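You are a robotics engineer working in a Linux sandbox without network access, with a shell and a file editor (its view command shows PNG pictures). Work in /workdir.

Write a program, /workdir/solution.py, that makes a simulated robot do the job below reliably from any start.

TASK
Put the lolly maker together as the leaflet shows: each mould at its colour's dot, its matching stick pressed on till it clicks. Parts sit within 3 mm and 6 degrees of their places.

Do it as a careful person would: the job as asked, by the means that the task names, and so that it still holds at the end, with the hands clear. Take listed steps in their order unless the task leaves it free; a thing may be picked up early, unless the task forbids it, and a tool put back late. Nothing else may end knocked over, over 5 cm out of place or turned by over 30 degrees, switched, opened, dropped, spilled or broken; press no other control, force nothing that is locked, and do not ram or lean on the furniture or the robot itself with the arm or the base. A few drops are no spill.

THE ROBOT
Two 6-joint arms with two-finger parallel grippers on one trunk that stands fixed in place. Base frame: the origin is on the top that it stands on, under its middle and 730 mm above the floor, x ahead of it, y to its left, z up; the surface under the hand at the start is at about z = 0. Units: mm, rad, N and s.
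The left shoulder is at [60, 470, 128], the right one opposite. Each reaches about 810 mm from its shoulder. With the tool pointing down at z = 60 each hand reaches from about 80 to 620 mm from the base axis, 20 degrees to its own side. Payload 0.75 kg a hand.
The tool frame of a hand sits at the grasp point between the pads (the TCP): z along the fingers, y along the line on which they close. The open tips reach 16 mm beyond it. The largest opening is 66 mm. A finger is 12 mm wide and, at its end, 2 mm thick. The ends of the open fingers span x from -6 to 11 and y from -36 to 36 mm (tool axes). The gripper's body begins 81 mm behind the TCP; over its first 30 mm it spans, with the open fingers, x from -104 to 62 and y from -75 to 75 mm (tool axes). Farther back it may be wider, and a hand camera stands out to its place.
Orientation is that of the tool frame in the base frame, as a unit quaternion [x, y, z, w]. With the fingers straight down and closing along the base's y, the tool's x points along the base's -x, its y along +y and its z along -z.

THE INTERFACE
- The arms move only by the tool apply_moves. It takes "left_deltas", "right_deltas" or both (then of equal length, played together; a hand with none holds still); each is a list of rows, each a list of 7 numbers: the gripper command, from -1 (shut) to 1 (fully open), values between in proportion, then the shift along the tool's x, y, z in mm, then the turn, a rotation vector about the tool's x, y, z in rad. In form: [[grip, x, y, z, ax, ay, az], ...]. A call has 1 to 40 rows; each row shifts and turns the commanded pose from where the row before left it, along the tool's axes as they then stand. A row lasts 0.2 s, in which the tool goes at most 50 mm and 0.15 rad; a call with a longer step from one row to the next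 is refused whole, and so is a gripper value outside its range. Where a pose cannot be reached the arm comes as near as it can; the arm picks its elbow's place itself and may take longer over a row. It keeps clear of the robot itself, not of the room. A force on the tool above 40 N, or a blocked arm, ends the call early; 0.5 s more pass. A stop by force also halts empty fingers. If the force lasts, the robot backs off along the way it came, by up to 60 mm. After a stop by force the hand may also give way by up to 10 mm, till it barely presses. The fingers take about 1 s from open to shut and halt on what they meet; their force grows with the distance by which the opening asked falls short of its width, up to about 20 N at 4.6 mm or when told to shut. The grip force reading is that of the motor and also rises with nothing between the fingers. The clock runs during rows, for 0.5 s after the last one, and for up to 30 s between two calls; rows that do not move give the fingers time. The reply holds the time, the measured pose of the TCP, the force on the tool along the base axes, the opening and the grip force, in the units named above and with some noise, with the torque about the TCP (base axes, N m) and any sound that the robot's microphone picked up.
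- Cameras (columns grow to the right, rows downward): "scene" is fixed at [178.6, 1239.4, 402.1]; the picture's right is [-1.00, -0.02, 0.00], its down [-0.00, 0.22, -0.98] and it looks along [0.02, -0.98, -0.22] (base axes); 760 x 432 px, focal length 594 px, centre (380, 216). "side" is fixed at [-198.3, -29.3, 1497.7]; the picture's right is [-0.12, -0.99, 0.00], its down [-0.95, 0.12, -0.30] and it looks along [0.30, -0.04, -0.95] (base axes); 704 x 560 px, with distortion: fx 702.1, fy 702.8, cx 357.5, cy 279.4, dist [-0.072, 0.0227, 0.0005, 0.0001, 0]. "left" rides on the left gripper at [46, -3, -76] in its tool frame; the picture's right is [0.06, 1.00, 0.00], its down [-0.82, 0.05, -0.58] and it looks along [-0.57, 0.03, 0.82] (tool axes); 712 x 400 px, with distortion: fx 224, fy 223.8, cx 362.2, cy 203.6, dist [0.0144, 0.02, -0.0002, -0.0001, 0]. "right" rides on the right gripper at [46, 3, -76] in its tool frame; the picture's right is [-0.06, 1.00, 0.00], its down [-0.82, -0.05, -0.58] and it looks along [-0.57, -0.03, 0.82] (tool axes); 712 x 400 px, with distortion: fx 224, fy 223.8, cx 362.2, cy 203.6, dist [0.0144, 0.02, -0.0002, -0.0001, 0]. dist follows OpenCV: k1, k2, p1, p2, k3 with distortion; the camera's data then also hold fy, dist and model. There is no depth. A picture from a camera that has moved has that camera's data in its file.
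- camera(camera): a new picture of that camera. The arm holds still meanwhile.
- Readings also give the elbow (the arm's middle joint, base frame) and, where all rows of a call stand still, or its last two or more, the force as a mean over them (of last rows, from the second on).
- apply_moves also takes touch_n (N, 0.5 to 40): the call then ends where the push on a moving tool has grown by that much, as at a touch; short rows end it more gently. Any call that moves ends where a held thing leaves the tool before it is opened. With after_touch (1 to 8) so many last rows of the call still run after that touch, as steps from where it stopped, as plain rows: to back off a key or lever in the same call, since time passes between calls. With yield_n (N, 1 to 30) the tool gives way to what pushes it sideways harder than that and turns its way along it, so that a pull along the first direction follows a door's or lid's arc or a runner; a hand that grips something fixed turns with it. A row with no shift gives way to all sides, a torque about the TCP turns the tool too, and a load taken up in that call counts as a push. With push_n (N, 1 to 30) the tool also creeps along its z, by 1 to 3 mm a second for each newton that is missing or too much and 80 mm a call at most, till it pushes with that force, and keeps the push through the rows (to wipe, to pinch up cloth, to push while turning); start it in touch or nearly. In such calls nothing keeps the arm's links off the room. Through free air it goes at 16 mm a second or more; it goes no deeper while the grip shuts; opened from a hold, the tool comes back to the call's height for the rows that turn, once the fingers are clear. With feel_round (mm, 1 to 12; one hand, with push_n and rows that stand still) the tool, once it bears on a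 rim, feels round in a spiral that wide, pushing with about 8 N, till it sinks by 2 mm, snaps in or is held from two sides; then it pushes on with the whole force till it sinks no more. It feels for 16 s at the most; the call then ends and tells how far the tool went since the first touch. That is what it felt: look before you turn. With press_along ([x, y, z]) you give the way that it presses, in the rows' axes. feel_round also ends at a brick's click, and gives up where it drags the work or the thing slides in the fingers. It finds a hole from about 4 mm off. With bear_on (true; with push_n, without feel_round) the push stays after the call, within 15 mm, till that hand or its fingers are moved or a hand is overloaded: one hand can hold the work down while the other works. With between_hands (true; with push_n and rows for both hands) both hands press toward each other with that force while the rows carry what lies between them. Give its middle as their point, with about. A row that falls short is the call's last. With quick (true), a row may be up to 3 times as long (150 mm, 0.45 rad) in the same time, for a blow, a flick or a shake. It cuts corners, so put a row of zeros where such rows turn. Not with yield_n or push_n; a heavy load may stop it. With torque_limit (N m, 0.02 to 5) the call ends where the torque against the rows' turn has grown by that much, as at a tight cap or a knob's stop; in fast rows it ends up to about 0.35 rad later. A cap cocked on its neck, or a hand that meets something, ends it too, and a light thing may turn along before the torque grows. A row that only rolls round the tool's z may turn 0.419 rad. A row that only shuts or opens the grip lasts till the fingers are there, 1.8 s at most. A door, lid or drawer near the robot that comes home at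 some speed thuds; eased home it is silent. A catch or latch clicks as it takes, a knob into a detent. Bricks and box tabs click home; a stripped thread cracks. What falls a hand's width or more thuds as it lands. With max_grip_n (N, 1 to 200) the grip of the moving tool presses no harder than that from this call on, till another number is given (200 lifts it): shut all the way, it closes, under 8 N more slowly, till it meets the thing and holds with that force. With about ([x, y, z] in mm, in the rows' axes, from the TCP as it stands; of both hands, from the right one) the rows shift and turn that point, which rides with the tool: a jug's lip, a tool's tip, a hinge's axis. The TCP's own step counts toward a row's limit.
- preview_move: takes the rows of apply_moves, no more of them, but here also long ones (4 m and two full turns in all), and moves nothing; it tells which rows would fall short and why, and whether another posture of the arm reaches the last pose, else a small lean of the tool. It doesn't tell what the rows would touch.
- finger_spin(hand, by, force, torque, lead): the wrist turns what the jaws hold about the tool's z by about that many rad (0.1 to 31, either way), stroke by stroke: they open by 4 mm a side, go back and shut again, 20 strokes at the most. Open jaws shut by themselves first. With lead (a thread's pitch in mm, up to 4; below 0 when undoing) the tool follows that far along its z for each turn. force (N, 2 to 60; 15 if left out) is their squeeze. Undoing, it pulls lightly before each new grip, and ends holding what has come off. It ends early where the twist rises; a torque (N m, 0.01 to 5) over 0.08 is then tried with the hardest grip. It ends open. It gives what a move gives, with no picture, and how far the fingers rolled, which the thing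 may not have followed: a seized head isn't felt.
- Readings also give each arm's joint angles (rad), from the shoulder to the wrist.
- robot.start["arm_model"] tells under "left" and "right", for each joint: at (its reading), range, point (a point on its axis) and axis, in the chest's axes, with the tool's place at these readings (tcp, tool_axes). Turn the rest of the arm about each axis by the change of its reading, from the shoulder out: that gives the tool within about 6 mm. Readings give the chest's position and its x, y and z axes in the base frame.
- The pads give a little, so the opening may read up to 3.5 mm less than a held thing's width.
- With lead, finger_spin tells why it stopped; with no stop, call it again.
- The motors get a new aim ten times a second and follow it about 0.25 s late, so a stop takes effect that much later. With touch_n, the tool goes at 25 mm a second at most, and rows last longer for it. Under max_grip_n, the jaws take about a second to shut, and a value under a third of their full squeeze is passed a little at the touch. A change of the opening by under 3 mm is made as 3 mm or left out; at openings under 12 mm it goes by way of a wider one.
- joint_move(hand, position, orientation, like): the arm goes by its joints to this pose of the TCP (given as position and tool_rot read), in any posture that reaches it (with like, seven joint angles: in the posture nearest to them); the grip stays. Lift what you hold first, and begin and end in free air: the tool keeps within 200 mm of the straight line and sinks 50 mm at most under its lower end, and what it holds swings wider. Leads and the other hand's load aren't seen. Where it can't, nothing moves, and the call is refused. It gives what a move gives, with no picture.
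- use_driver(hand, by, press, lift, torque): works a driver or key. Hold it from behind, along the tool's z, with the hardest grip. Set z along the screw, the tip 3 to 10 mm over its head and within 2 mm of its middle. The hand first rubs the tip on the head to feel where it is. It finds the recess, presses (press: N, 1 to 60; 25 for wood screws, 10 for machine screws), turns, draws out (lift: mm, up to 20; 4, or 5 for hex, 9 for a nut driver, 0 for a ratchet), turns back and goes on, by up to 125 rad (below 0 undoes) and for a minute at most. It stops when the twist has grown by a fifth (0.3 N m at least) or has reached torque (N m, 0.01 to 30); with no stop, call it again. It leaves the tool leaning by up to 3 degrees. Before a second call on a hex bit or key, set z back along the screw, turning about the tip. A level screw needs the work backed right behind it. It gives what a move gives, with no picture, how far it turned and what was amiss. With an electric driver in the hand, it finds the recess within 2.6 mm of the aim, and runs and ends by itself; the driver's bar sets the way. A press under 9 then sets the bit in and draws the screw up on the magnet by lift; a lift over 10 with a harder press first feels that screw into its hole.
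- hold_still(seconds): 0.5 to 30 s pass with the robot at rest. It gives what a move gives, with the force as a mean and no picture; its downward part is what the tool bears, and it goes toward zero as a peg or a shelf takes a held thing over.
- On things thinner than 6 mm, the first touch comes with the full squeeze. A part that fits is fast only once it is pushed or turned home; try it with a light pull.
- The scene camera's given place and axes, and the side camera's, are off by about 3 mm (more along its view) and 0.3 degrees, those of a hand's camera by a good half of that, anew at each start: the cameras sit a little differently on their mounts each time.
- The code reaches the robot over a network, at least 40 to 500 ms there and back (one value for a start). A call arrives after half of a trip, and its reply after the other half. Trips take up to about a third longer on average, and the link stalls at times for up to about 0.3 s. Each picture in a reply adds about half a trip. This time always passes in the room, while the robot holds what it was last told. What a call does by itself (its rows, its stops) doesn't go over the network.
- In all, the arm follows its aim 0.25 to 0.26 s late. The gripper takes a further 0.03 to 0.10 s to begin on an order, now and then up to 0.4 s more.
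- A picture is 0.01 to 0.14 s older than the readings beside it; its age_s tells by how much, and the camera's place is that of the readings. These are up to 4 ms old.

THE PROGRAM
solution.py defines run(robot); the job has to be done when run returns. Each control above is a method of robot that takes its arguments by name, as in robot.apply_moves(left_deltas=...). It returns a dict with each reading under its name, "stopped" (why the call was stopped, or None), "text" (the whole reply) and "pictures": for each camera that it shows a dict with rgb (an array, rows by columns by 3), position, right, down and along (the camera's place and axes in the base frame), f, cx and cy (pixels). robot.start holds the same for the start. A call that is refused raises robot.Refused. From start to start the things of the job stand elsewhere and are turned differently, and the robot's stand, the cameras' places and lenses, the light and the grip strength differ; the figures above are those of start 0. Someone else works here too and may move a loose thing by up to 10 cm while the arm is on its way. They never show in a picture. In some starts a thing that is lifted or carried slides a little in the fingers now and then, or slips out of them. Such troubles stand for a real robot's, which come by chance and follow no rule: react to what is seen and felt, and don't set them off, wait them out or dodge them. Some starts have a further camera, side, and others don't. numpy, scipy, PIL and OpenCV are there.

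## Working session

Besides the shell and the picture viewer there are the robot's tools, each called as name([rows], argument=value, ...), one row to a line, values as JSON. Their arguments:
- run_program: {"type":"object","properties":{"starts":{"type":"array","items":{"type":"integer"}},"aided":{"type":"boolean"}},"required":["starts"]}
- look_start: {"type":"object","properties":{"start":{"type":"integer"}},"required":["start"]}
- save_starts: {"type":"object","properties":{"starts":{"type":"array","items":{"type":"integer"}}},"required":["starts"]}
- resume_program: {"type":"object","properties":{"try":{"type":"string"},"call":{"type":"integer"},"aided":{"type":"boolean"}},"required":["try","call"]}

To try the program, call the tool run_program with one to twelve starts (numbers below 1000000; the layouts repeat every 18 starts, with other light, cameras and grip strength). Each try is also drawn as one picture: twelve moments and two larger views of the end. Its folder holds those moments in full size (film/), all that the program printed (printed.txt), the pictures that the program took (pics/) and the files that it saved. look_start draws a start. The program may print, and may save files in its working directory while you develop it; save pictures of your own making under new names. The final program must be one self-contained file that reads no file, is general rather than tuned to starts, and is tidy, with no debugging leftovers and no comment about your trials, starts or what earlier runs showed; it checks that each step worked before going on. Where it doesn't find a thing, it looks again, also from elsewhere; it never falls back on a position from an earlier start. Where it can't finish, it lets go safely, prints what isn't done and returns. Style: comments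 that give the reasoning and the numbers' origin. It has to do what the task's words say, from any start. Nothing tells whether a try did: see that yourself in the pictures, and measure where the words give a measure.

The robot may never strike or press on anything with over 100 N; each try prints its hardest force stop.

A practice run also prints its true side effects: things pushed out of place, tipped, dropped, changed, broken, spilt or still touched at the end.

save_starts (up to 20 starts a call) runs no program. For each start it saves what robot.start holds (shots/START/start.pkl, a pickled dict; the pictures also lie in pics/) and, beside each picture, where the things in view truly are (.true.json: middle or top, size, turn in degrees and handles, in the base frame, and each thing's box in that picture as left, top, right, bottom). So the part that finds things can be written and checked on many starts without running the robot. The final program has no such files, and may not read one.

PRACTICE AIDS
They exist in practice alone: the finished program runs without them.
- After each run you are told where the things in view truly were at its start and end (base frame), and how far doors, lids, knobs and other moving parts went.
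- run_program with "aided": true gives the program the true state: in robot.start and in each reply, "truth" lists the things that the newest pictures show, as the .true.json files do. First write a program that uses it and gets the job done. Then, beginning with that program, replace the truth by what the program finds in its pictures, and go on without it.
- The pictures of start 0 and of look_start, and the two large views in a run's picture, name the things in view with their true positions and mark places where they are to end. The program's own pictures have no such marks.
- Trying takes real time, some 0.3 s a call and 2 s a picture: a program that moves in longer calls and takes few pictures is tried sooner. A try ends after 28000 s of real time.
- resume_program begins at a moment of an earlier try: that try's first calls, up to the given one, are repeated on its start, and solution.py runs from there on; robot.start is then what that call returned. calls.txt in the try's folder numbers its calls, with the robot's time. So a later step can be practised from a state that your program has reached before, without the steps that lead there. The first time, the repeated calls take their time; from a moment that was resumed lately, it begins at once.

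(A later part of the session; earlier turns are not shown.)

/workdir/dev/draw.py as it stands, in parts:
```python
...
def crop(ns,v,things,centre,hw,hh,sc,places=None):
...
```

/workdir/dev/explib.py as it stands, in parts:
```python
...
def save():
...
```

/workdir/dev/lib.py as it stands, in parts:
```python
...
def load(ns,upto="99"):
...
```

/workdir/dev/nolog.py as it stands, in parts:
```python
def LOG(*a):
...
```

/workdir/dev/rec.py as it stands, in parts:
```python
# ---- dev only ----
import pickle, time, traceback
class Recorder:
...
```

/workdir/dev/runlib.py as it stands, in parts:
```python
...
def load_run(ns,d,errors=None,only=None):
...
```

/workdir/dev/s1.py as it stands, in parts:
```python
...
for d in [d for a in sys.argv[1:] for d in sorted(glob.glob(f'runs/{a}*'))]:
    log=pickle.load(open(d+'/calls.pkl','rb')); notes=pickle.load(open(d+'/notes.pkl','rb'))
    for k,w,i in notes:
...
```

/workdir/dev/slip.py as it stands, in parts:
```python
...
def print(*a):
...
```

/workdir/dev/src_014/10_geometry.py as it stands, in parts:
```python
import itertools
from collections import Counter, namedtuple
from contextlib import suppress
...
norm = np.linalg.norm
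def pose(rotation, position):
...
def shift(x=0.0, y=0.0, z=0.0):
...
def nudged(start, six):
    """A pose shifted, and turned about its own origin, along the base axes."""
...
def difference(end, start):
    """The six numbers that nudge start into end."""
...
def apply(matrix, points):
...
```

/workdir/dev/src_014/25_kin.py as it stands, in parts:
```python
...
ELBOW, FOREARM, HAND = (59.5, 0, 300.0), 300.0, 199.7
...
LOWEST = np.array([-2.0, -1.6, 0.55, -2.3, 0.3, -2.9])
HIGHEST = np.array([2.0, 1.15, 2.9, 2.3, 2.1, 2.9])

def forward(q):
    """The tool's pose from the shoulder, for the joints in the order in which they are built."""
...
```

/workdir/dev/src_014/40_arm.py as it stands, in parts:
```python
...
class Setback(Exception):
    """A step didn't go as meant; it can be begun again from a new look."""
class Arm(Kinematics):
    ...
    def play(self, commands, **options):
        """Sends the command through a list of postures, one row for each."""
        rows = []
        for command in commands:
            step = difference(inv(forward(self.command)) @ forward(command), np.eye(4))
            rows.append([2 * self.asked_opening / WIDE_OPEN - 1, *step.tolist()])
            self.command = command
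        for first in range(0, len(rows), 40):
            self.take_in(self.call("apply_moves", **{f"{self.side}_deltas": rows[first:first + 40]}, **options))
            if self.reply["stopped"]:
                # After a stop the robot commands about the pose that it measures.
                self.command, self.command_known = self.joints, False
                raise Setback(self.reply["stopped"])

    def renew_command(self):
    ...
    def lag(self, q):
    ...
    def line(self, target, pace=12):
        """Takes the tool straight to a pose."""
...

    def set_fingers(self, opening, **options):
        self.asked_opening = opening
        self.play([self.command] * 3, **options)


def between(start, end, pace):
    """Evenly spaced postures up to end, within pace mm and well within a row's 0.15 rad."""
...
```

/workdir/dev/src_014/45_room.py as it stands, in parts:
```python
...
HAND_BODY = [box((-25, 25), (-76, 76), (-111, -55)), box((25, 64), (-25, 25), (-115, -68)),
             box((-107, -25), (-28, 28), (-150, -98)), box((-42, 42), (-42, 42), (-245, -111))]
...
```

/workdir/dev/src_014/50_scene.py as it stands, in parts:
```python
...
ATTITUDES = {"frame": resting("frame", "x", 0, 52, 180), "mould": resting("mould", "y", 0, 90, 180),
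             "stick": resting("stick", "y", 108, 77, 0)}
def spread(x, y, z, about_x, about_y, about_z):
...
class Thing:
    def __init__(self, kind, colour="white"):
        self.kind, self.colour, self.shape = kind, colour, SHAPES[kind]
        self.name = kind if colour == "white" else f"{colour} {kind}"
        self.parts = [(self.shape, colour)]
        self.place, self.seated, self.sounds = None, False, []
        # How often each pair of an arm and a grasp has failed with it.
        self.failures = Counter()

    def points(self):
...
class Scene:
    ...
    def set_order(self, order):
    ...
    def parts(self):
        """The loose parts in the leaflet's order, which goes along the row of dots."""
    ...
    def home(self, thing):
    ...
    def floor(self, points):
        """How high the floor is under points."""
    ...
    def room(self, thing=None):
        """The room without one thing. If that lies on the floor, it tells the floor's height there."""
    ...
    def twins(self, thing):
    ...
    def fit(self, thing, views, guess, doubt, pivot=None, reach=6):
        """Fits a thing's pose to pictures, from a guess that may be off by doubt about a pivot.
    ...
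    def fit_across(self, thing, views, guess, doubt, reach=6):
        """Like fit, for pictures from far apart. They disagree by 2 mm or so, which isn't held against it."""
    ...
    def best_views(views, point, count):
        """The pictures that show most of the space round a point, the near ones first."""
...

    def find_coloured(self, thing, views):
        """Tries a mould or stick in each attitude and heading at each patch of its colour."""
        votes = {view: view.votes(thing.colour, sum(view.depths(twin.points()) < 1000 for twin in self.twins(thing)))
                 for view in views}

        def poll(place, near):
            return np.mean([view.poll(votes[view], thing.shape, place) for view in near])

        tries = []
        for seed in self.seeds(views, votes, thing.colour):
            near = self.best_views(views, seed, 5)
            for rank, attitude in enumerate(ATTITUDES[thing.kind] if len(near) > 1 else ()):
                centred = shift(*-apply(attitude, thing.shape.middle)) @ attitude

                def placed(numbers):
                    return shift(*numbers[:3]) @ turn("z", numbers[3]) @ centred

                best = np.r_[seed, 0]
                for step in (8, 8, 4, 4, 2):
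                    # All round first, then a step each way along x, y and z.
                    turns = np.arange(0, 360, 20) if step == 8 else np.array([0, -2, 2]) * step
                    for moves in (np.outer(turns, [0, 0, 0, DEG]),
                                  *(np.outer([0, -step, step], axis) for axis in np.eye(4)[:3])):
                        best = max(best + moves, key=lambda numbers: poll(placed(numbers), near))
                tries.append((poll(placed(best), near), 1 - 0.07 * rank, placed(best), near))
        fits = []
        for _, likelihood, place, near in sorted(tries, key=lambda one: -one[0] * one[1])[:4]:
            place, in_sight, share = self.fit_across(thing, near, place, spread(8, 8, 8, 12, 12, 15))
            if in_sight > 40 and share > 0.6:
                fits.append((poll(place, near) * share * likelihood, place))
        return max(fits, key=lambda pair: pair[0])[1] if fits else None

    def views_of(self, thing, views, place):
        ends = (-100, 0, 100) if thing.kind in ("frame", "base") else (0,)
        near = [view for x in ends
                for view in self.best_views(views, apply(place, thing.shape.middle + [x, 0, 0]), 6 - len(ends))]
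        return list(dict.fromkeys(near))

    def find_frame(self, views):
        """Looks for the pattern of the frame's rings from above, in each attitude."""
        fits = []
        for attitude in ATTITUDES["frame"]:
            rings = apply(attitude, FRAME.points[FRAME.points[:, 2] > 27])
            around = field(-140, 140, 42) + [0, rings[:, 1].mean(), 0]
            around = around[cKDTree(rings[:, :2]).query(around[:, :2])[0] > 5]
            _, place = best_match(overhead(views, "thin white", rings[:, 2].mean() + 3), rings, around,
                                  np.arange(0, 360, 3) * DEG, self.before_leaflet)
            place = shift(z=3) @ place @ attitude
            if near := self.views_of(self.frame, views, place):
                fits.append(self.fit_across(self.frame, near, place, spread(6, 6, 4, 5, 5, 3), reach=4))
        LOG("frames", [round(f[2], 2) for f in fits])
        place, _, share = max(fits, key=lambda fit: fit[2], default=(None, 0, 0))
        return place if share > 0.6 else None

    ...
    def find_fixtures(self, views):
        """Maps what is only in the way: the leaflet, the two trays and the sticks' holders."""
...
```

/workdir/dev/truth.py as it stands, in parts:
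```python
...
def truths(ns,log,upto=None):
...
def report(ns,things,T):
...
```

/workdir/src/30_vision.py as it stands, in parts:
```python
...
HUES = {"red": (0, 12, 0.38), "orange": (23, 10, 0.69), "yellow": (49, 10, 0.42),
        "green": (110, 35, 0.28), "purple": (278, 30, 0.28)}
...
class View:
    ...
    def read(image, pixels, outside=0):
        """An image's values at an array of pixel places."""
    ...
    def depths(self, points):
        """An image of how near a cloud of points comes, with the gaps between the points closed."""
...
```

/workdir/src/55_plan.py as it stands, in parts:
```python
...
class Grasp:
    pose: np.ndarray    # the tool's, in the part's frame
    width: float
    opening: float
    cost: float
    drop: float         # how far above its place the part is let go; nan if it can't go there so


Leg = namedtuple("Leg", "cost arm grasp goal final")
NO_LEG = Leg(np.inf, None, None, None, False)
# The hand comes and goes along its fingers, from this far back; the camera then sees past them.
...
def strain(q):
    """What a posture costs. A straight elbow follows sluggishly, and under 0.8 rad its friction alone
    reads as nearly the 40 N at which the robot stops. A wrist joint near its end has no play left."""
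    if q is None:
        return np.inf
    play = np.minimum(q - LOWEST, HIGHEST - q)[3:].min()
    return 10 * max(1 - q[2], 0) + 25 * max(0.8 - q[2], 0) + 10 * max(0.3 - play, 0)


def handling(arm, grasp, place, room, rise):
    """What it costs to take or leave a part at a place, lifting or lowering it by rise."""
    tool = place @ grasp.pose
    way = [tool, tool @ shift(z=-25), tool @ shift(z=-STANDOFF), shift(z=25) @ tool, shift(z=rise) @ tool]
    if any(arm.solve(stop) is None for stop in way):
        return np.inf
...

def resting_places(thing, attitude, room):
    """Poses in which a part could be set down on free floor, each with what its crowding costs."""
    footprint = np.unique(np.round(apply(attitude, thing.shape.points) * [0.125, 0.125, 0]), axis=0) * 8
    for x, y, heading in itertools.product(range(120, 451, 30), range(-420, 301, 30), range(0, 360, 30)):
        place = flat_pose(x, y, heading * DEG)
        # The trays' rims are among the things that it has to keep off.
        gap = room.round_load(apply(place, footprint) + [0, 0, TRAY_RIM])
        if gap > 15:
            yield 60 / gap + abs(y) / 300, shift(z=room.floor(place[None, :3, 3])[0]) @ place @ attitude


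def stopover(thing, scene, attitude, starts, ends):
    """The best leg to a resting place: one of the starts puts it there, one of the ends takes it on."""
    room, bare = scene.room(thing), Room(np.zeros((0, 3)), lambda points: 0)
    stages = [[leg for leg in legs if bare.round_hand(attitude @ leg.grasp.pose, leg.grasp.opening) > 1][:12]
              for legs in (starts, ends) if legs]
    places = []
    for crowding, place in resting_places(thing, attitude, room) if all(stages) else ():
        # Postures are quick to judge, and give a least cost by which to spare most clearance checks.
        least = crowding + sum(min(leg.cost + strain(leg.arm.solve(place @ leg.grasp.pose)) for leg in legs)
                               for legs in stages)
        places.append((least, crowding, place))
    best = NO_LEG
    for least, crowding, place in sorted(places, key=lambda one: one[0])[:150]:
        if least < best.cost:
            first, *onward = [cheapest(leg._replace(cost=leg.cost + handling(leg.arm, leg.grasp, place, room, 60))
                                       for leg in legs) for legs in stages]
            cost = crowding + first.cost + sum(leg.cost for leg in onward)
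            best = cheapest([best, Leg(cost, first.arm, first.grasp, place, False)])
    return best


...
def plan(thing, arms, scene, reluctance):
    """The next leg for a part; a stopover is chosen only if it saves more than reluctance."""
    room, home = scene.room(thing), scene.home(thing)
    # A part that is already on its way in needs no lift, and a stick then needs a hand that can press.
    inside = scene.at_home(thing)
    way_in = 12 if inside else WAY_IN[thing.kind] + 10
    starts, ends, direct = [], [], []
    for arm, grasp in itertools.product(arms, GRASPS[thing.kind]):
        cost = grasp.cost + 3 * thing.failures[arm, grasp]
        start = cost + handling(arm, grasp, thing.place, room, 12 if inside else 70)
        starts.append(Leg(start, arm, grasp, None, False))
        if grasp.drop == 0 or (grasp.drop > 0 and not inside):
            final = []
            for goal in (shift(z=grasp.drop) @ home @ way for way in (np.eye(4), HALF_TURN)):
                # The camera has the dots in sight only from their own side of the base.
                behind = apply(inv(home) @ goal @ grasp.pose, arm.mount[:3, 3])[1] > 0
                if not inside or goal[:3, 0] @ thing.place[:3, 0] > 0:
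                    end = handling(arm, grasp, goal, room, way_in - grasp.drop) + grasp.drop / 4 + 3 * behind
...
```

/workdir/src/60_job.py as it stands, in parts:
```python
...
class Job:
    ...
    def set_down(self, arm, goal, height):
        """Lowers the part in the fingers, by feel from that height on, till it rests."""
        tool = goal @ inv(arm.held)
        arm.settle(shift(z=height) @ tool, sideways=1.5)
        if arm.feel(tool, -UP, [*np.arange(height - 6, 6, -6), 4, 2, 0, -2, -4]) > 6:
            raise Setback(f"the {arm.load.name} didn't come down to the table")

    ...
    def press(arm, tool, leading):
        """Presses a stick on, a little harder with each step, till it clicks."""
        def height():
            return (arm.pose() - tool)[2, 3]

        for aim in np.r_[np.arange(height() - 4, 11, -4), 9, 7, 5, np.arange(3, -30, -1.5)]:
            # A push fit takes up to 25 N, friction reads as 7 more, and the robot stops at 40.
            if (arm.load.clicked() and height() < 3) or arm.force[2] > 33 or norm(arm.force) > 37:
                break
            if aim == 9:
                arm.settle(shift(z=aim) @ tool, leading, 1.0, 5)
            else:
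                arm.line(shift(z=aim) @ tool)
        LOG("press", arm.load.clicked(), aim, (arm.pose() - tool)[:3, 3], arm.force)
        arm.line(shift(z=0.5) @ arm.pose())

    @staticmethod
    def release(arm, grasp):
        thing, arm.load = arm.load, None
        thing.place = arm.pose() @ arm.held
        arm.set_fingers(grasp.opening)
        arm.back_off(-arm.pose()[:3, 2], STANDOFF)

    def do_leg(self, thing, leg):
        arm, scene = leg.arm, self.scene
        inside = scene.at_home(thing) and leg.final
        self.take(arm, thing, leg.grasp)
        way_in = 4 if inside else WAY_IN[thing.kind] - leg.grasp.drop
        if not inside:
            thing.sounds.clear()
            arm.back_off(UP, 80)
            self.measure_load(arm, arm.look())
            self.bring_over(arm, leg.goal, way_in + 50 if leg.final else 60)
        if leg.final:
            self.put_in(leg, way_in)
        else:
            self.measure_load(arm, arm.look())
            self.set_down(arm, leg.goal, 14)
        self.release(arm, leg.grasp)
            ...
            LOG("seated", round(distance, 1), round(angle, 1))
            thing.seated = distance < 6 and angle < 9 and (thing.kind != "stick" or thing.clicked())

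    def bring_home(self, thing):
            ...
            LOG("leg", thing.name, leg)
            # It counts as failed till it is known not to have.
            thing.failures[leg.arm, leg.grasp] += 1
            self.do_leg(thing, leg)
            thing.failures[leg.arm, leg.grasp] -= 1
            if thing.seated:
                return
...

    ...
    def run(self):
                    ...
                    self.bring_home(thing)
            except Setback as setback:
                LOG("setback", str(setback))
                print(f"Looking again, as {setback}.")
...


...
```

```bash
cd /workdir && cat > dev/s2.py <<'EOF'
import sys,pickle,glob,re; sys.path.insert(0,'dev'); import numpy as np,lib; lib.load(globals(),'25')
C=Counter()
for d in [d for a in sys.argv[1:] for d in sorted(glob.glob(f'runs/{a}*'))]:
    log=pickle.load(open(d+'/calls.pkl','rb')); n=0; qs=[]
    for i,(name,kw,r) in enumerate(log):
        t=r.get('text','')
        if name=='apply_moves':
            s='left' if 'left_deltas' in kw else 'right'
            q=np.delete(r[s+'_joint angles'],2)*([-1,1,1,-1,1,-1] if s=='left' else 1)
            first=t.split('\n')[0]
            key=re.sub(r'[-\d.]+','#',first)[:330]
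            if 'reach' in first or 'body' in first:
                n+=1
                if n<=2: print(d[5:],i,s,q.round(2),forward(q)[:3,3].round(),(forward(q)[:3,2]).round(2))
            else: qs.append(q[2])
            C[key]+=1
    print(d[5:],'n',n,'max elbow ok',np.sort(qs)[-3:].round(2), 'n>2.55',np.sum(np.array(qs)>2.55))
for k,v in C.most_common(12): print(v,k)
EOF
python3 dev/s2.py 014 015 016 | cut -c1-400; cat dev/q1.py
```

```text
014_start0 n 0 max elbow ok [2.67 2.67 2.67] n>2.55 14
014_start1 n 0 max elbow ok [2.59 2.59 2.6 ] n>2.55 7
014_start2 n 0 max elbow ok [2.63 2.63 2.63] n>2.55 9
014_start3 n 0 max elbow ok [2.55 2.55 2.55] n>2.55 3
015_start10 n 0 max elbow ok [2.72 2.72 2.72] n>2.55 24
015_start4 n 0 max elbow ok [2.63 2.63 2.63] n>2.55 11
015_start5 n 0 max elbow ok [2.65 2.65 2.66] n>2.55 13
015_start6 n 0 max elbow ok [2.75 2.75 2.75] n>2.55 42
015_start7 n 0 max elbow ok [2.6 2.6 2.6] n>2.55 8
015_start8 n 0 max elbow ok [2.6 2.6 2.6] n>2.55 6
015_start9 n 0 max elbow ok [2.67 2.67 2.67] n>2.55 16
016_start11 n 0 max elbow ok [2.72 2.72 2.72] n>2.55 164
016_start12 n 0 max elbow ok [2.54 2.55 2.55] n>2.55 0
016_start13 n 0 max elbow ok [2.4  2.42 2.43] n>2.55 0
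016_start14 n 0 max elbow ok [2.42 2.42 2.42] n>2.55 0
016_start15 n 0 max elbow ok [2.64 2.65 2.65] n>2.55 7
016_start16 n 0 max elbow ok [2.66 2.66 2.67] n>2.55 40
016_start17 n 0 max elbow ok [2.68 2.68 2.69] n>2.55 18
16349 time: #
import sys,time; sys.path.insert(0,'dev'); import lib,tscene; lib.load(globals(),'55')
print({k:len(v) for k,v in GRASPS.items()})
def gname(th,g):
    t=np.degrees(np.arccos(-g.pose[2,2])); return f"{'b' if g.pose[2,3]<-10 else ''}{'x' if abs(g.pose[0,1])>.5 else 'y'}{t:.0f}"
for n in map(int,sys.argv[1:]):
    start,sc=tscene.scene_of(globals(),n); arms=[Kinematics(start,s) for s in('right','left')]
    b=sc.base.place; t0=time.time(); out=[]
    homes=[b@shift(z=36)]+[b@shift(44*(k-2),0,16) for k in range(5)]+[b@shift(44*(k-2),0,98) for k in range(5)]
    for th,home in zip([sc.frame]+sc.moulds+sc.sticks,homes):
        if th.place is None: out.append(th.name+' unseen'); th.place=home; continue
        o=[]
        for k in range(5):
            try: leg=plan(th,arms,sc,4+6*k)
            except Setback as e: o.append('!!'+str(e)); th.place=home; break
            o.append(f"{leg.arm.side[0].upper()}{gname(th,leg.grasp)}({leg.cost:.0f})"+('' if leg.final else f'@{leg.goal[0,3]:.0f},{leg.goal[1,3]:.0f}'))
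            th.place=shift(z=-leg.grasp.drop+3)@leg.goal if leg.final and leg.grasp.drop else leg.goal
            if leg.final and not leg.grasp.drop: break
        out.append(th.name[0]+th.kind[0]+':'+'>'.join(o))
    print(n,f'{time.time()-t0:.0f}s',' '.join(out),flush=True)
```

```bash
cd /workdir && cat > dev/s2.py <<'EOF'
import sys,pickle,glob,re; sys.path.insert(0,'dev'); import numpy as np,lib; lib.load(globals(),'25')
C=Counter(); ok=[]; bad=[]; keys=set()
for d in [d for a in sys.argv[1:] for d in sorted(glob.glob(f'runs/{a}*'))]:
    log=pickle.load(open(d+'/calls.pkl','rb')); n=0
    for i,(name,kw,r) in enumerate(log):
        t=r.get('text','')
        if name=='apply_moves' and 'refused' not in r:
            s='left' if 'left_deltas' in kw else 'right'
            q=np.delete(r[s+'_joint angles'],2)*([-1,1,1,-1,1,-1] if s=='left' else 1)
            L=[l for l in t.split('\n') if 'reach' in l or 'body' in l]; keys|=set(r)
            if L:
                n+=1; bad.append(q)
                if n<=2: print(d[5:],i,s,q.round(2),forward(q)[:3,3].round(),(forward(q)[:3,2]).round(2))
                C[re.sub(r'[-\d.]+','#',L[0])]+=1
            else: ok.append(q)
    if n: print(d[5:],'n',n)
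for k,v in C.most_common(6): print(v,k)
print([k for k in keys if not k.startswith(('left','right'))])
np.save('v/ok.npy',np.array(ok)); np.save('v/bad.npy',np.array(bad))
EOF
python3 dev/s2.py 014 015 016 | cut -c1-400
```

```text
015_start10 543 right [ 0.55 -0.35  2.71  0.38  0.57  2.11] [ 158.  144. -101.] [ 0.09  0.29 -0.95]
015_start10 n 1
015_start6 399 right [-0.42 -0.5   2.72 -0.06  0.83  0.75] [150. -76. -88.] [ 0.07 -0.08 -0.99]
015_start6 n 1
016_start11 1465 right [-1.49 -0.14  2.71  0.97  0.98  0.45] [ 150. -147.  -92.] [ 0.68  0.16 -0.72]
016_start11 1466 right [-1.48 -0.13  2.71  0.98  0.98  0.45] [ 151. -147.  -92.] [ 0.68  0.16 -0.72]
016_start11 n 59
016_start16 1711 right [ 1.44 -0.12  2.63 -0.7   1.1  -0.72] [134. 129. -90.] [ 0.53 -0.35 -0.77]
016_start16 1712 right [ 1.44 -0.12  2.63 -0.71  1.1  -0.72] [134. 129. -90.] [ 0.54 -0.35 -0.77]
016_start16 n 2
63 right hand out of reach, approached as far as the arm can: row # (row #: the arm would meet the robot's body; short by # mm and # rad)
['chest position', 'stopped in row 11 (right hand)', 'stopped', 'pictures', 'time', 'heard', 'chest axes', 'text', 'truth']
```

```bash
cd /workdir && cat > dev/s3.py <<'EOF'
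import sys; sys.path.insert(0,'dev'); import numpy as np,lib; lib.load(globals(),'45')
ok,bad=np.load('v/ok.npy'),np.load('v/bad.npy')
def feats(q):
    T=forward(q); w=T[:3,3]-HAND*T[:3,2]
    pts=apply(T,np.vstack(HAND_BODY)); r=np.hypot(pts[:,0],pts[:,1])
    ax=np.array([w+t*T[:3,2] for t in np.linspace(0,120,7)])
    return np.r_[q[1:5],np.hypot(*w[:2]),w[2],np.hypot(*T[:2,3]),T[2,3],r.min(),norm(pts,axis=1).min(),norm(ax,axis=1).min()]
for name,Q in(('bad',bad),('ok',ok[ok[:,2]>2.6])):
    F=np.array([feats(q) for q in Q]); _,i=np.unique(np.round(Q/0.25),axis=0,return_index=True); F=F[i]
    print(name,len(F)); 
    for f in F[np.argsort(F[:,-1])][:16]: print('  ',f[:4].round(2),f[4:].round())
EOF
python3 dev/s3.py
```

```text
bad 8
   [-0.5   2.72 -0.06  0.83] [148. 111. 168. -88.  85.  96. 158.]
   [-0.24  2.7   0.82  1.13] [176.  73. 189. -71.  89.  90. 169.]
   [-0.23  2.7   0.83  1.12] [177.  72. 190. -73.  91.  92. 170.]
   [-0.31  2.72  0.86  0.98] [166.  82. 203. -74.  99. 100. 172.]
   [-0.22  2.7   0.86  1.08] [178.  69. 196. -77.  95.  96. 173.]
   [-0.14  2.71  0.97  0.98] [179.  52. 210. -92. 105. 106. 178.]
   [-0.35  2.71  0.38  0.57] [ 163.   89.  214. -101.   89.   89.  180.]
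   [-0.12  2.63 -0.7   1.1 ] [201.  63. 186. -90. 104. 109. 183.]
ok 50
   [-0.58  2.67 -0.06  0.95] [145. 134. 165. -65.  82.  96. 158.]
   [-0.29  2.63  0.39  1.12] [186.  95. 149. -84.  76.  80. 160.]
   [-0.31  2.62  0.38  1.16] [187. 102. 149. -78.  76.  78. 160.]
   [-0.5   2.7  -0.07  0.85] [150. 115. 169. -84.  87.  98. 160.]
   [-0.48  2.64 -0.22  1.03] [164. 125. 160. -71.  85.  88. 160.]
   [-0.5   2.63 -0.22  1.06] [164. 133. 160. -63.  85.  87. 161.]
   [-0.69  2.63  0.25  1.05] [134. 161. 172. -32.  71. 101. 162.]
   [-0.71  2.62  0.25  1.08] [133. 167. 171. -25.  70. 100. 163.]
   [-0.44  2.61  0.08  1.06] [174. 127. 158. -71. 101. 101. 164.]
   [-0.4   2.63  0.08  0.99] [174. 115. 158. -84. 102. 102. 165.]
   [-0.6   2.72  0.22  0.75] [135. 124. 192. -65.  68.  97. 165.]
   [-0.37  2.65  0.09  0.95] [175. 106. 158. -92. 102. 103. 165.]
   [-0.75  2.64  0.23  1.  ] [124. 167. 180. -22.  56.  98. 166.]
   [-0.49  2.75  0.26  0.61] [143. 102. 201. -88.  75. 101. 166.]
   [-0.24  2.7   0.83  1.12] [175.  73. 190. -72.  90.  91. 169.]
   [-0.4   2.63 -0.07  0.95] [174. 115. 166. -84. 101. 102. 169.]
```

```bash
cd /workdir && cp -r src dev/src_016 && python3 - <<'EOF'
import re
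def sub(f,a,b,n=1):
    s=open(f).read(); assert s.count(a)==n,(f,a,s.count(a)); open(f,'w').write(s.replace(a,b))
# C: elbow limit and self-collision
sub('src/25_kin.py','HIGHEST = np.array([2.0, 1.15, 2.9, 2.3, 2.1, 2.9])','HIGHEST = np.array([2.0, 1.15, 2.75, 2.3, 2.1, 2.9])')
sub('src/40_arm.py','''            if self.reply["stopped"]:
                # After a stop the robot commands about the pose that it measures.
                self.command, self.command_known = self.joints, False
                raise Setback(self.reply["stopped"])
''','''            if self.reply["stopped"] or "out of reach" in self.reply["text"]:
                # From then on the robot commands about the pose that it measures.
                self.command, self.command_known = self.joints, False
                raise Setback(self.reply["stopped"] or "the arm is in its own way")
''')
sub('src/40_arm.py','''    def set_fingers(self''','''    def relax(self):
        """Takes off a push, which would make the hand spring forward as the fingers open."""
        self.play(between(self.command, self.joints - self.lag(self.joints), 10))

    def set_fingers(self''')
sub('src/55_plan.py','''    """What a posture costs. A straight elbow follows sluggishly, and under 0.8 rad its friction alone
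    reads as nearly the 40 N at which the robot stops. A wrist joint near its end has no play left."""
    if q is None:
        return np.inf
    play = np.minimum(q - LOWEST, HIGHEST - q)[3:].min()
    return 10 * max(1 - q[2], 0) + 25 * max(0.8 - q[2], 0) + 10 * max(0.3 - play, 0)
''','''    """What a posture costs. A straight elbow follows sluggishly, and under 0.8 rad its friction alone
    reads as nearly the 40 N at which the robot stops. One folded beyond 2.6 rad can bring the hand
    against the arm's own turret. A wrist joint near its end has no play left."""
    if q is None:
        return np.inf
    play = np.minimum(q - LOWEST, HIGHEST - q)[3:].min()
    return np.maximum([1 - q[2], 0.8 - q[2], q[2] - 2.5, 0.3 - play], 0) @ [10, 25, 60, 10]


def distrust(alike):
    """What it costs to try the same again; the first failure may have been mere chance."""
    return 1.5 * sum(alike) ** 2
''')
sub('src/55_plan.py','''def resting_places(thing, attitude, room):''','''def resting_places(thing, attitude, room, floor):''')
sub('src/55_plan.py','''            yield 60 / gap + abs(y) / 300, shift(z=room.floor(place[None, :3, 3])[0]) @ place @ attitude
''','''            again = distrust(norm(leg.goal[:2, 3] - (x, y)) < 50 for leg in thing.tried)
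            yield 60 / gap + abs(y) / 300 + again, shift(z=floor(place[None, :3, 3])[0]) @ place @ attitude
''')
sub('src/55_plan.py','resting_places(thing, attitude, room) if all','resting_places(thing, attitude, room, scene.floor) if all')
sub('src/55_plan.py','''        cost = grasp.cost + 3 * thing.failures[arm, grasp]
''','''        cost = grasp.cost + distrust(leg.arm is arm and grasp.resembles(leg.grasp) for leg in thing.tried)
''')
sub('src/55_plan.py','''    drop: float         # how far above its place the part is let go; nan if it can't go there so
''','''    drop: float         # how far above its place the part is let go; nan if it can't go there so

    def resembles(self, other):
        return norm(difference(self.pose, other.pose) / spread(15, 15, 15, 22, 22, 22)) < 1
''')
sub('src/50_scene.py','''        self.place, self.seated, self.sounds = None, False, []
        # How often each pair of an arm and a grasp has failed with it.
        self.failures = Counter()
''','''        # Its pose, whether it is known to be home, what was heard of it, and the legs tried with it.
        self.place, self.seated, self.sounds, self.tried = None, False, [], []
''')
sub('src/10_geometry.py','from collections import Counter, namedtuple','from collections import namedtuple')
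sub('src/60_job.py','''            # It counts as failed till it is known not to have.
            thing.failures[leg.arm, leg.grasp] += 1
            self.do_leg(thing, leg)
            thing.failures[leg.arm, leg.grasp] -= 1
''','''            thing.tried.append(leg)
            self.do_leg(thing, leg)
''')
# B
sub('src/60_job.py','4, 2, 0, -2, -4]) > 6:','4, 2, 0, -2, -4, -6]) > 11:')
# B2
sub('src/60_job.py','''        arm.line(shift(z=0.5) @ arm.pose())

''','''
''')
sub('src/60_job.py','''        thing.place = arm.pose() @ arm.held
        arm.set_fingers(grasp.opening)
''','''        thing.place = arm.pose() @ arm.held
        arm.relax()
        arm.set_fingers(grasp.opening)
''')
sub('src/60_job.py','distance < 6 and angle < 9 and','distance < 6 and angle < 5.5 and')
sub('src/60_job.py','''            except Setback as setback:
''','''            # Pictures with nothing of use in them can leave a calculation without data.
            except (Setback, ValueError, IndexError) as setback:
''')
# A
sub('src/50_scene.py','''        tries = []
        for seed in self.seeds''','''        # On the base much of it may be hidden, so each place there is tried as well.
        places = [self.home(other) for other in self.parts() if other.kind == thing.kind]
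        tries = [(poll(place, near), 1, place, near) for place in places
                 if (near := self.views_of(thing, views, place))]
        for seed in self.seeds''')
sub('src/50_scene.py','''        """Looks for the pattern of the frame's rings from above, in each attitude."""
        fits = []
''','''        """Looks for the frame on its posts, and for the pattern of its rings from above in each attitude."""
        guesses = [self.home(self.frame)]
''')
sub('src/50_scene.py','''            place = shift(z=3) @ place @ attitude
            if near := self.views_of(self.frame, views, place):
                fits.append(self.fit_across(self.frame, near, place, spread(6, 6, 4, 5, 5, 3), reach=4))
''','''            guesses.append(shift(z=3) @ place @ attitude)
        fits = [self.fit_across(self.frame, near, guess, spread(6, 6, 4, 5, 5, 3), reach=4)
                for guess in guesses if (near := self.views_of(self.frame, views, guess))]
''')
EOF
grep -n Counter src/*.py dev/*.py | cut -c1-100; cat dev/nolog.py; sed -i '1a from collections import Counter' dev/nolog.py; sed -i 's/^import pickle, time, traceback/import pickle, time, traceback\nfrom collections import Counter/' dev/rec.py; cat dev/nolog.py
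```

```text
dev/q5.py:4:print({k:len(v) for k,v in GRASPS.items()}); bad=0; only=0; legs=Counter()
dev/s2.py:2:C=Counter(); ok=[]; bad=[]; keys=set()
dev/slip.py:4:_RNG = None; _SLIPS = Counter(); _STATE = {'arm': None}
dev/sum.py:30:    print(d[5:],len(log),''.join(o)[:1100],'\n   =>',e,Counter(h for i,h in heard) or 
def LOG(*a):
    if a[0] in ("frames",): print(*a)
def LOG(*a):
from collections import Counter
    if a[0] in ("frames",): print(*a)
```

```bash
cd /workdir && printf 'from collections import Counter\ndef LOG(*a):\n    if a[0] in ("frames",): print(*a)\n' > dev/nolog.py && (python3 dev/p1.py 1 runs/016_start13 runs/016_start14; python3 dev/p1.py 2 runs/016_start16) & (cd /workdir; sleep 1; python3 dev/p1.py 0 runs/015_start4 runs/015_start6  runs/015_start7); wait
```

```text
frames [np.float64(0.8), np.float64(0.31), np.float64(0.44), np.float64(0.17)]
016_start13 15 s holders [6. 3.] bb:0.3/1 ff:1.7/1 rm:0.6/1 om:0.5/1 ym:0.5/0 gm:0.8/1 pm:0.9/0 rs:0.4/1 os:0.9/1 ys:0.4/1 gs:0.7/1 ps:0.3/2
frames [np.float64(0.83), np.float64(0.32), np.float64(0.23), np.float64(0.17)]
016_start14 15 s holders [-5. -5.] bb:0.6/0 ff:1.8/1 rm:0.2/1 om:0.9/0 ym:0.4/1 gm:0.5/1 pm:0.7/2 rs:0.8/2 os:0.4/2 ys:0.8/1 gs:1.2/0 ps:0.4/4
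frames [np.float64(0.11), np.float64(0.99), np.float64(0.53), np.float64(0.43)]
015_start4 15 s holders [-2.  2.] bb:0.2/0 ff:3.4/1 rm:0.7/0 om:1.7/1 ym:1.1/1 gm:1.3/0 pm:0.6/1 rs:1.4/2 os:0.7/6 ys:2.3/2 gs:0.4/3 ps:2.4/2
frames [np.float64(0.11), np.float64(0.99), np.float64(0.6), np.float64(0.5)]
015_start6 14 s holders [-3. -0.] bb:0.7/0 ff:1.4/2 rm:0.7/1 om:1.2/1 ym:0.9/0 gm:0.5/0 pm:2.2/3 rs:0.6/2 os:0.4/2 ys:2.0/2 gs:1.2/1 ps:2.6/2
frames [np.float64(0.08), np.float64(0.98), np.float64(0.4), np.float64(0.48)]
015_start7 15 s holders [-2.  1.] bb:0.5/0 ff:0.5/1 rm:1.0/1 om:0.8/1 ym:1.2/0 gm:1.3/1 pm:0.5/2 rs:0.8/2 os:1.1/2 ys:1.3/1 gs:1.0/1 ps:1.8/1
frames [np.float64(0.54), np.float64(0.38), np.float64(0.66), np.float64(0.22)]
016_start16 16 s holders [5. 6.] bb:0.4/0 ff:58.9/65 rm:3.2/6 om:0.8/1 ym:1.6/1 green mould:NONE purple mould:NONE rs:0.3/1 os:0.3/1 ys:0.5/1 gs:0.4/1 ps:1.6/5
```

```bash
cd /workdir && cat > dev/p2.py <<'EOF'
import sys,time,pickle; sys.path.insert(0,'dev'); import lib,runlib,truth,draw; lib.load(globals(),'55')
# p2.py run K: replays the K-th survey with the others known; shows the fits for the missing ones
d=sys.argv[1]; K=int(sys.argv[2])
notes=pickle.load(open(d+'/notes.pkl','rb')); sv=[n for n in notes if n[0]=='survey']
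log=pickle.load(open(d+'/calls.pkl','rb')); end=sv[K][2]
cams=[i for i in range(end) if log[i][0]=='camera'][-24:]
log,arms,views=runlib.load_run(globals(),d,only=cams); vs=list(views.values())
T=truth.truths(globals(),log,end)
sc=Scene(); sc.set_order(tuple(HUES)); sc.find_fixtures(vs)
for t in [sc.base]+sc.parts(): t.place=sv[K][1].get(t.name)
if len(sys.argv)>3:
    for t in sc.parts():
        if t.name in sys.argv[3:]: t.place=None
tiles=[]
for t in sc.parts():
    if t.place is None:
        h=sc.home(t); near=sc.views_of(t,vs,h); p,n,s=sc.fit_across(t,near,h,spread(8,8,8,12,12,15))
        print(t.name,'home fit',n,round(s,2),difference(p,h).round(2),[ (v.n,)+tuple(np.round(sc.fit(t,[v],p,spread(1.5,1.5,1,.7,.7,1),reach=4)[1:],2).tolist()) for v in near])
        tiles+=[draw.crop(globals(),v,[t],apply(p,t.shape.middle),178,130,1.6,places=[p]) for v in near]
        t.place=sc.find_frame(vs) if t.kind=='frame' else sc.find_coloured(t,vs)
        print('found',truth.report(globals(),[sc.base]+sc.parts(),T))
if tiles:
    while len(tiles)%3: tiles.append(0*tiles[0])
    cv2.imwrite('v/t.png',np.vstack([np.hstack(tiles[i:i+3]) for i in range(0,len(tiles),3)])[...,::-1])
EOF
python3 dev/p2.py runs/016_start16 1
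```

```text
(no output)
```

View /workdir/v/t.png

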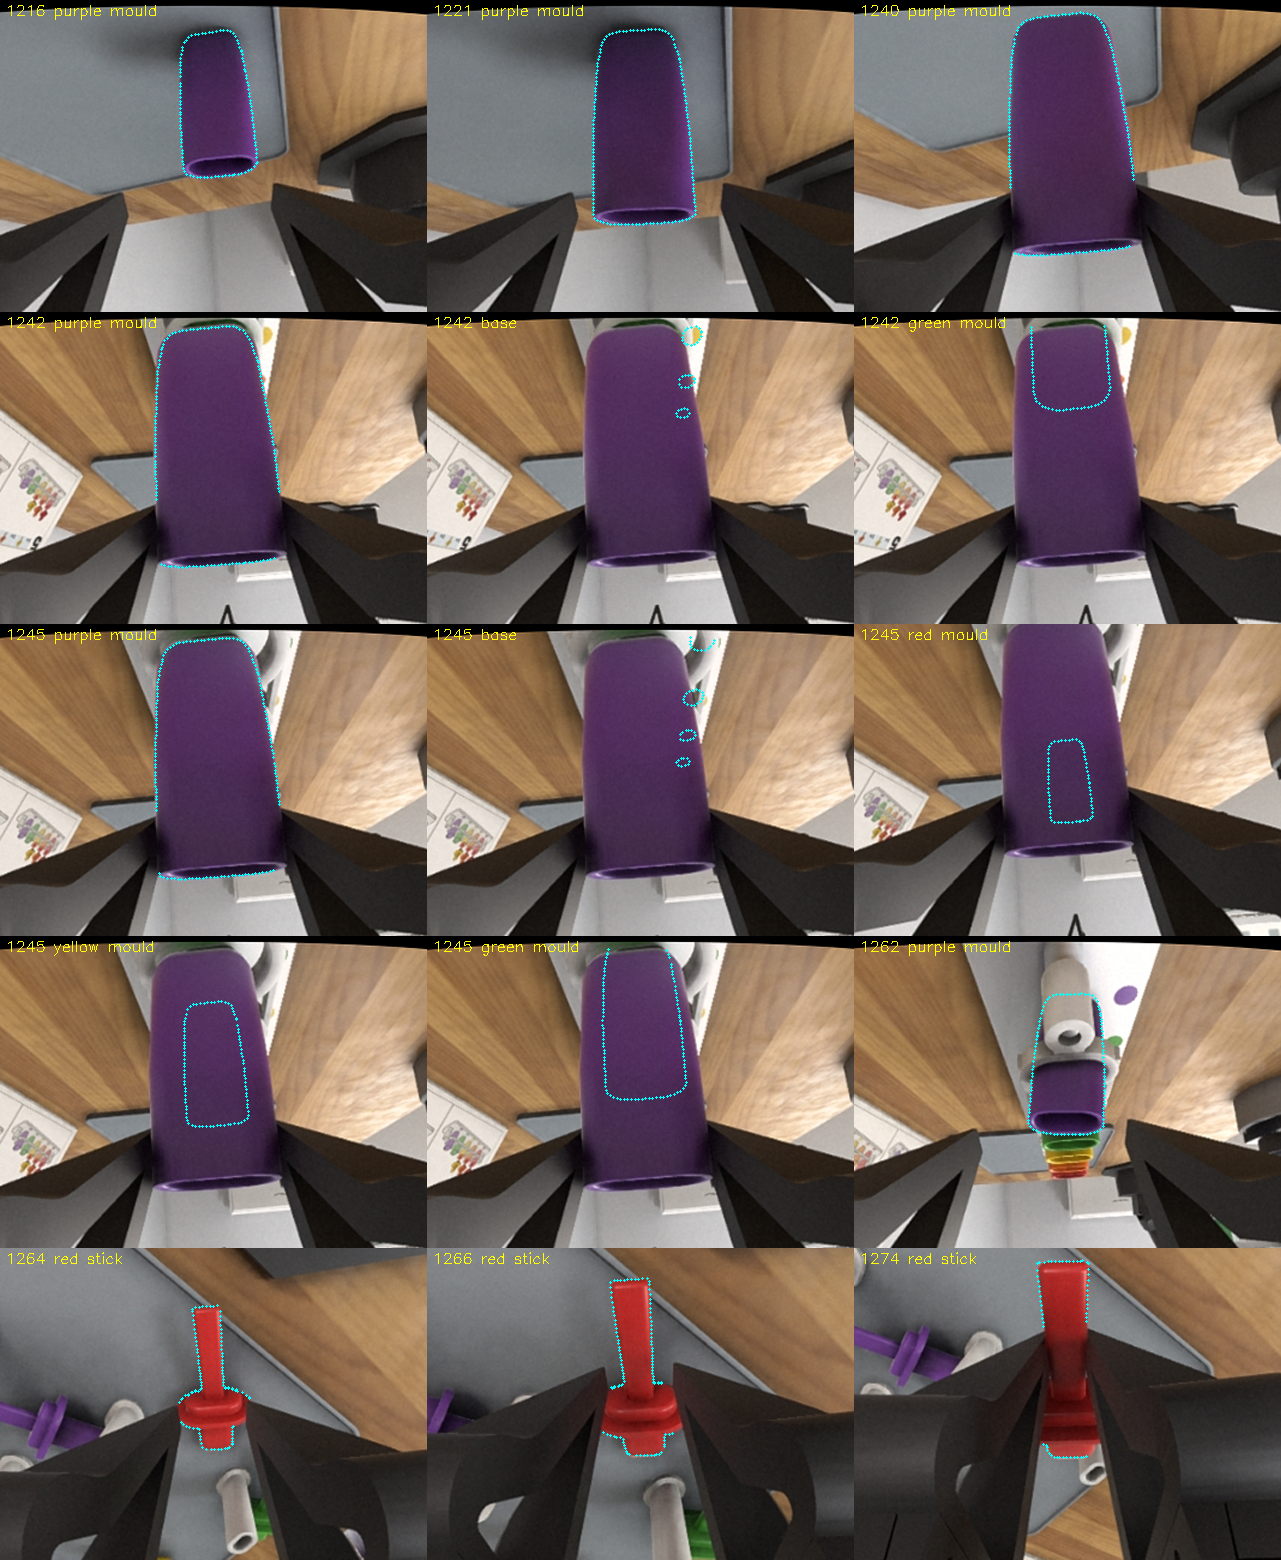

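```bash
cd /workdir && python3 dev/p2.py runs/016_start16 2 2>&1 | cut -c1-260
```

```text
purple mould home fit 138 0.36 [-2.35  2.11 -4.44 -0.07  0.04  0.31] [(415, 39.0, 0.46), (421, 43.0, 0.42), (411, 24.0, 0.21), (438, 26.0, 0.35), (413, 6.0, 0.0)]
found bb:0.7/0 ff:1.4/0 rm:1.3/3 om:1.0/3 ym:0.3/2 gm:2.0/1 purple mould:NONE rs:0.5/1 os:0.3/0 ys:0.4/1 gs:0.4/1 ps:1.6/5
```

View /workdir/v/t.png

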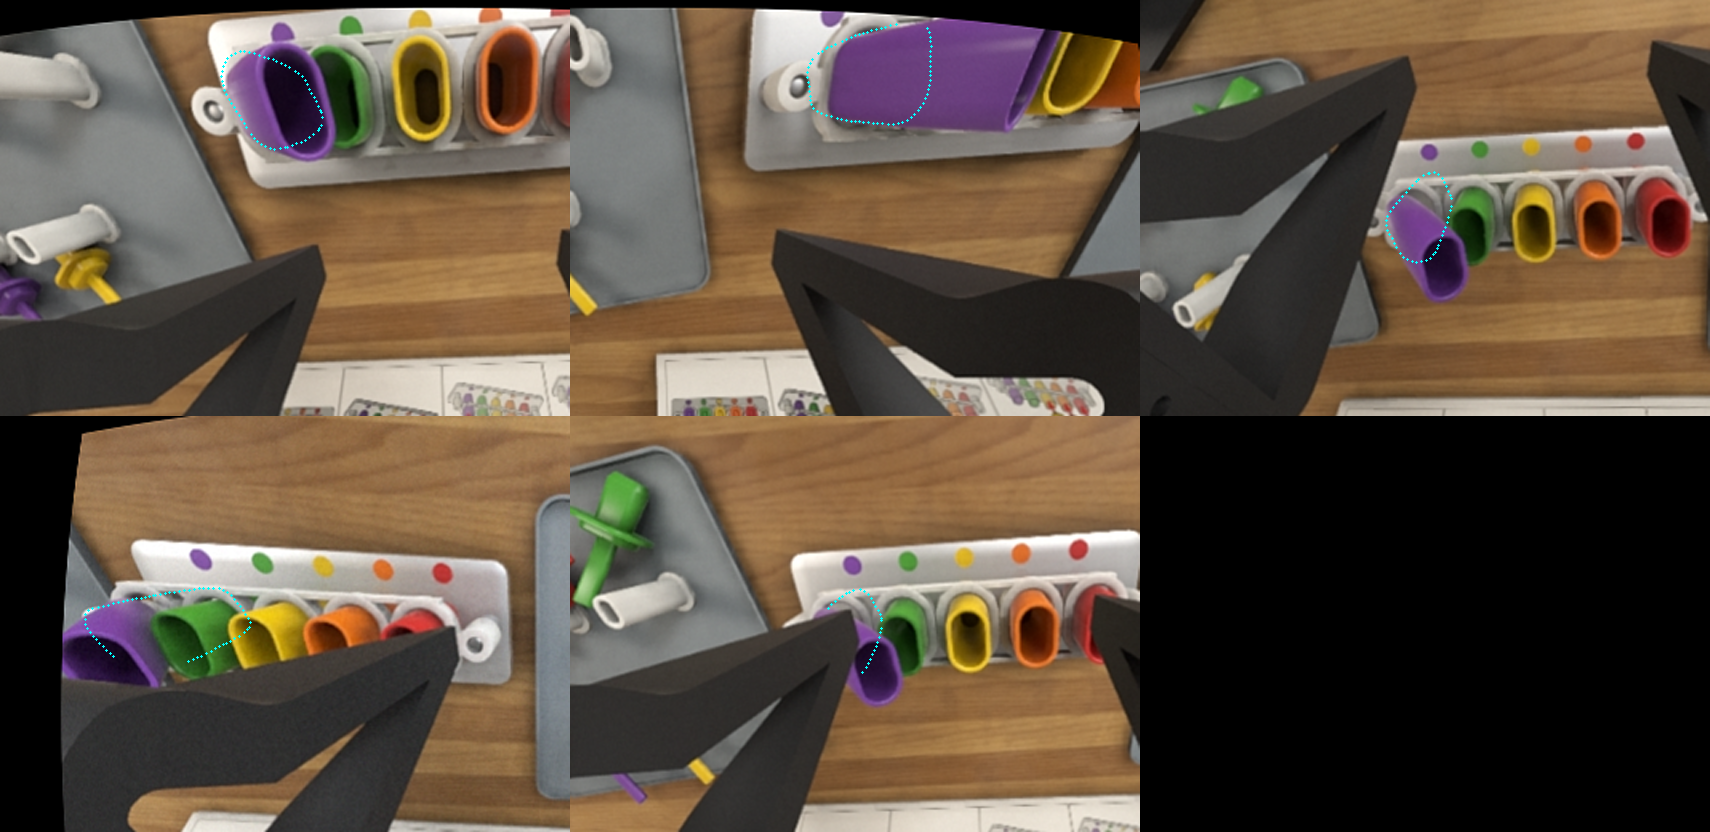

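```bash
cd /workdir && python3 - <<'EOF'
s=open('src/50_scene.py').read()
a=s.index('    def find_coloured'); b=s.index('    def views_of')
s=s[:a]+'''    def find_coloured(self, thing, views):
        """Tries a mould or stick in each attitude and heading at each patch of its colour."""
        votes = {view: view.votes(thing.colour, sum(view.depths(twin.points()) < 1000 for twin in self.twins(thing)))
                 for view in views}
        from_middle = shift(*-thing.shape.middle)

        def poll(place, near):
            return np.mean([view.poll(votes[view], thing.shape, place) for view in near])

        def climb(middle, near, freedoms):
            for step in (8, 8, 4, 4, 2):
                # All round first, then a step each way along x, y and z, and perhaps about x and y.
                turns = np.arange(0, 360, 20) if step == 8 else np.array([0, -2, 2]) * step
                axes = np.diag(spread(1, 1, 1, 2.5, 2.5, 1))
                for moves in (np.outer(turns, axes[5]), *(np.outer([0, -step, step], axis) for axis in axes[:freedoms])):
                    middle = max((nudged(middle, move) for move in moves), key=lambda one: poll(one @ from_middle, near))
            return middle @ from_middle

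        seeds = [(seed, near) for seed in self.seeds(views, votes, thing.colour)
                 if len(near := self.best_views(views, seed, 5)) > 1]
        # A part that has fallen may lean on another, which is allowed for if nothing else fits.
        for freedoms in (3, 5):
            tries = [(climb(pose(attitude[:3, :3], seed), near, freedoms), near, 1 - 0.07 * rank)
                     for seed, near in seeds for rank, attitude in enumerate(ATTITUDES[thing.kind])]
            # On the base much of a part is hidden, so its own place is tried in any case.
            if near := self.views_of(thing, views, self.home(thing)):
                tries.append((self.home(thing), near, 1))
            fits = []
            for place, near, likelihood in sorted(tries, key=lambda one: -poll(*one[:2]) * one[2])[:4]:
                place, in_sight, share = self.fit_across(thing, near, place, spread(8, 8, 8, 12, 12, 15))
                if in_sight > 40 and share > 0.6:
                    fits.append((poll(place, near) * share * likelihood, place))
            if fits:
                return max(fits, key=lambda pair: pair[0])[1]
        return None

'''+s[b:]
open('src/50_scene.py','w').write(s)
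EOF
python3 - <<'EOF'
import pickle
n=pickle.load(open('/workdir/runs/016_start16/notes.pkl','rb'))
print([(k,w[0],i) for k,(kk,w,i) in enumerate([x for x in n if x[0]=='missing'])])
EOF
(for k in 2 3 5 ; do python3 dev/p2.py runs/016_start16 $k 2>&1 | grep found| cut -c1-260; done) & (for k in 6 8 9 ; do python3 dev/p2.py runs/016_start16 $k 2>&1 | grep found| cut -c1-260; done); wait
```

```text
[(0, [], 97), (1, [], 296), (2, ['purple mould'], 459), (3, ['purple mould'], 527), (4, ['purple mould'], 594), (5, ['purple mould'], 644), (6, ['purple mould'], 711), (7, ['purple mould'], 781), (8, ['purple mould'], 831), (9, ['purple mould'], 899), (10, ['purple mould'], 967), (11, ['purple mould'], 1017), (12, ['purple mould'], 1086), (13, ['purple mould'], 1155), (14, ['purple mould'], 1205), (15, [], 1271), (16, ['red stick'], 1401), (17, [], 1468), (18, [], 1563), (19, [], 1765), (20, [], 1845), (21, [], 1974), (22, [], 2087)]
found bb:0.5/0 ff:1.4/0 rm:1.9/3 om:1.5/3 ym:0.6/1 gm:2.0/1 pm:4.9/56 rs:0.4/2 os:0.4/0 ys:0.7/1 gs:0.3/1 ps:1.4/6
found bb:0.6/0 ff:1.4/0 rm:1.4/3 om:1.2/3 ym:0.3/2 gm:2.0/1 pm:0.9/8 rs:0.5/1 os:0.3/0 ys:0.4/1 gs:0.4/1 ps:1.6/5
found bb:0.6/0 ff:1.4/0 rm:1.7/3 om:2.0/5 ym:0.6/2 gm:2.0/1 pm:0.9/8 rs:0.4/1 os:0.2/0 ys:0.7/1 gs:0.5/1 ps:1.5/6
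found bb:0.6/0 ff:1.4/0 rm:1.4/1 om:1.2/3 ym:0.2/2 gm:1.9/1 pm:2.9/6 rs:0.4/1 os:0.2/0 ys:0.9/1 gs:0.5/0 ps:1.6/5
found bb:0.7/0 ff:1.6/0 rm:1.3/2 om:1.3/4 ym:0.8/2 gm:2.0/1 pm:9.4/157 rs:0.4/2 os:0.6/1 ys:0.7/1 gs:0.7/0 ps:1.4/6
found bb:0.6/0 ff:1.5/0 rm:2.1/3 om:1.3/3 ym:0.3/2 gm:2.0/1 pm:0.9/8 rs:0.4/1 os:0.4/1 ys:0.5/1 gs:0.4/1 ps:1.3/5
```

```bash
cd /workdir && python3 - <<'EOF'
s=open('src/50_scene.py').read()
a=s.index('        # A part that has fallen may lean'); b=s.index('    def views_of')
s=s[:a]+'''        best_worth, best_share, best = 0, 0, None
        # A part that has fallen may lean on another, which is allowed for if nothing else fits well.
        for freedoms in (3, 5):
            tries = [(climb(pose(attitude[:3, :3], seed), near, freedoms), near, 1 - 0.07 * rank)
                     for seed, near in seeds for rank, attitude in enumerate(ATTITUDES[thing.kind])]
            # On the base much of a part is hidden, so its own place is tried in any case.
            if near := self.views_of(thing, views, self.home(thing)):
                tries.append((self.home(thing), near, 1))
            for place, near, likelihood in sorted(tries, key=lambda one: -poll(*one[:2]) * one[2])[:4]:
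                place, in_sight, share = self.fit_across(thing, near, place, spread(8, 8, 8, 12, 12, 15))
                worth = poll(place, near) * share * likelihood
                if in_sight > 40 and share > 0.6 and worth > best_worth:
                    best_worth, best_share, best = worth, share, place
            if best_share > 0.85:
                break
        LOG("found", thing.name, freedoms, round(best_share, 2))
        return best

'''+s[b:]
open('src/50_scene.py','w').write(s)
EOF
sed -i 's/("frames",)/("frames","found")/' dev/nolog.py
(for k in 2 3 5 ; do python3 dev/p2.py runs/016_start16 $k 2>&1 | grep found| cut -c1-100; done) & (for k in 6 8 9 16; do python3 dev/p2.py runs/016_start16 $k 2>&1 | grep found| cut -c1-100; done); wait
```

```text
found purple mould 5 0.98
found bb:0.5/0 ff:1.4/0 rm:1.9/3 om:1.5/3 ym:0.6/1 gm:2.0/1 pm:1.2/8 rs:0.4/2 os:0.4/0 ys:0.7/1 gs:0
found purple mould 5 0.89
found bb:0.6/0 ff:1.4/0 rm:1.4/3 om:1.2/3 ym:0.3/2 gm:2.0/1 pm:0.9/8 rs:0.5/1 os:0.3/0 ys:0.4/1 gs:0
found purple mould 5 0.9
found bb:0.6/0 ff:1.4/0 rm:1.7/3 om:2.0/5 ym:0.6/2 gm:2.0/1 pm:0.9/8 rs:0.4/1 os:0.2/0 ys:0.7/1 gs:0
found purple mould 5 0.92
found bb:0.6/0 ff:1.4/0 rm:1.4/1 om:1.2/3 ym:0.2/2 gm:1.9/1 pm:1.1/10 rs:0.4/1 os:0.2/0 ys:0.9/1 gs:
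found purple mould 5 0.97
found bb:0.5/0 ff:1.6/0 rm:1.5/2 om:1.5/4 ym:0.7/2 gm:2.0/1 pm:1.3/9 rs:0.3/2 os:0.5/1 ys:0.7/1 gs:0
found purple mould 5 0.9
found bb:0.6/0 ff:1.5/0 rm:2.1/3 om:1.3/3 ym:0.3/2 gm:2.0/1 pm:0.9/8 rs:0.4/1 os:0.4/1 ys:0.5/1 gs:0
found red stick 5 0
found bb:1.0/0 ff:2.0/0 rm:4.0/12 om:1.0/3 ym:0.3/2 gm:2.0/3 pm:0.5/1 red stick:NONE os:0.4/0 ys:0.6
```

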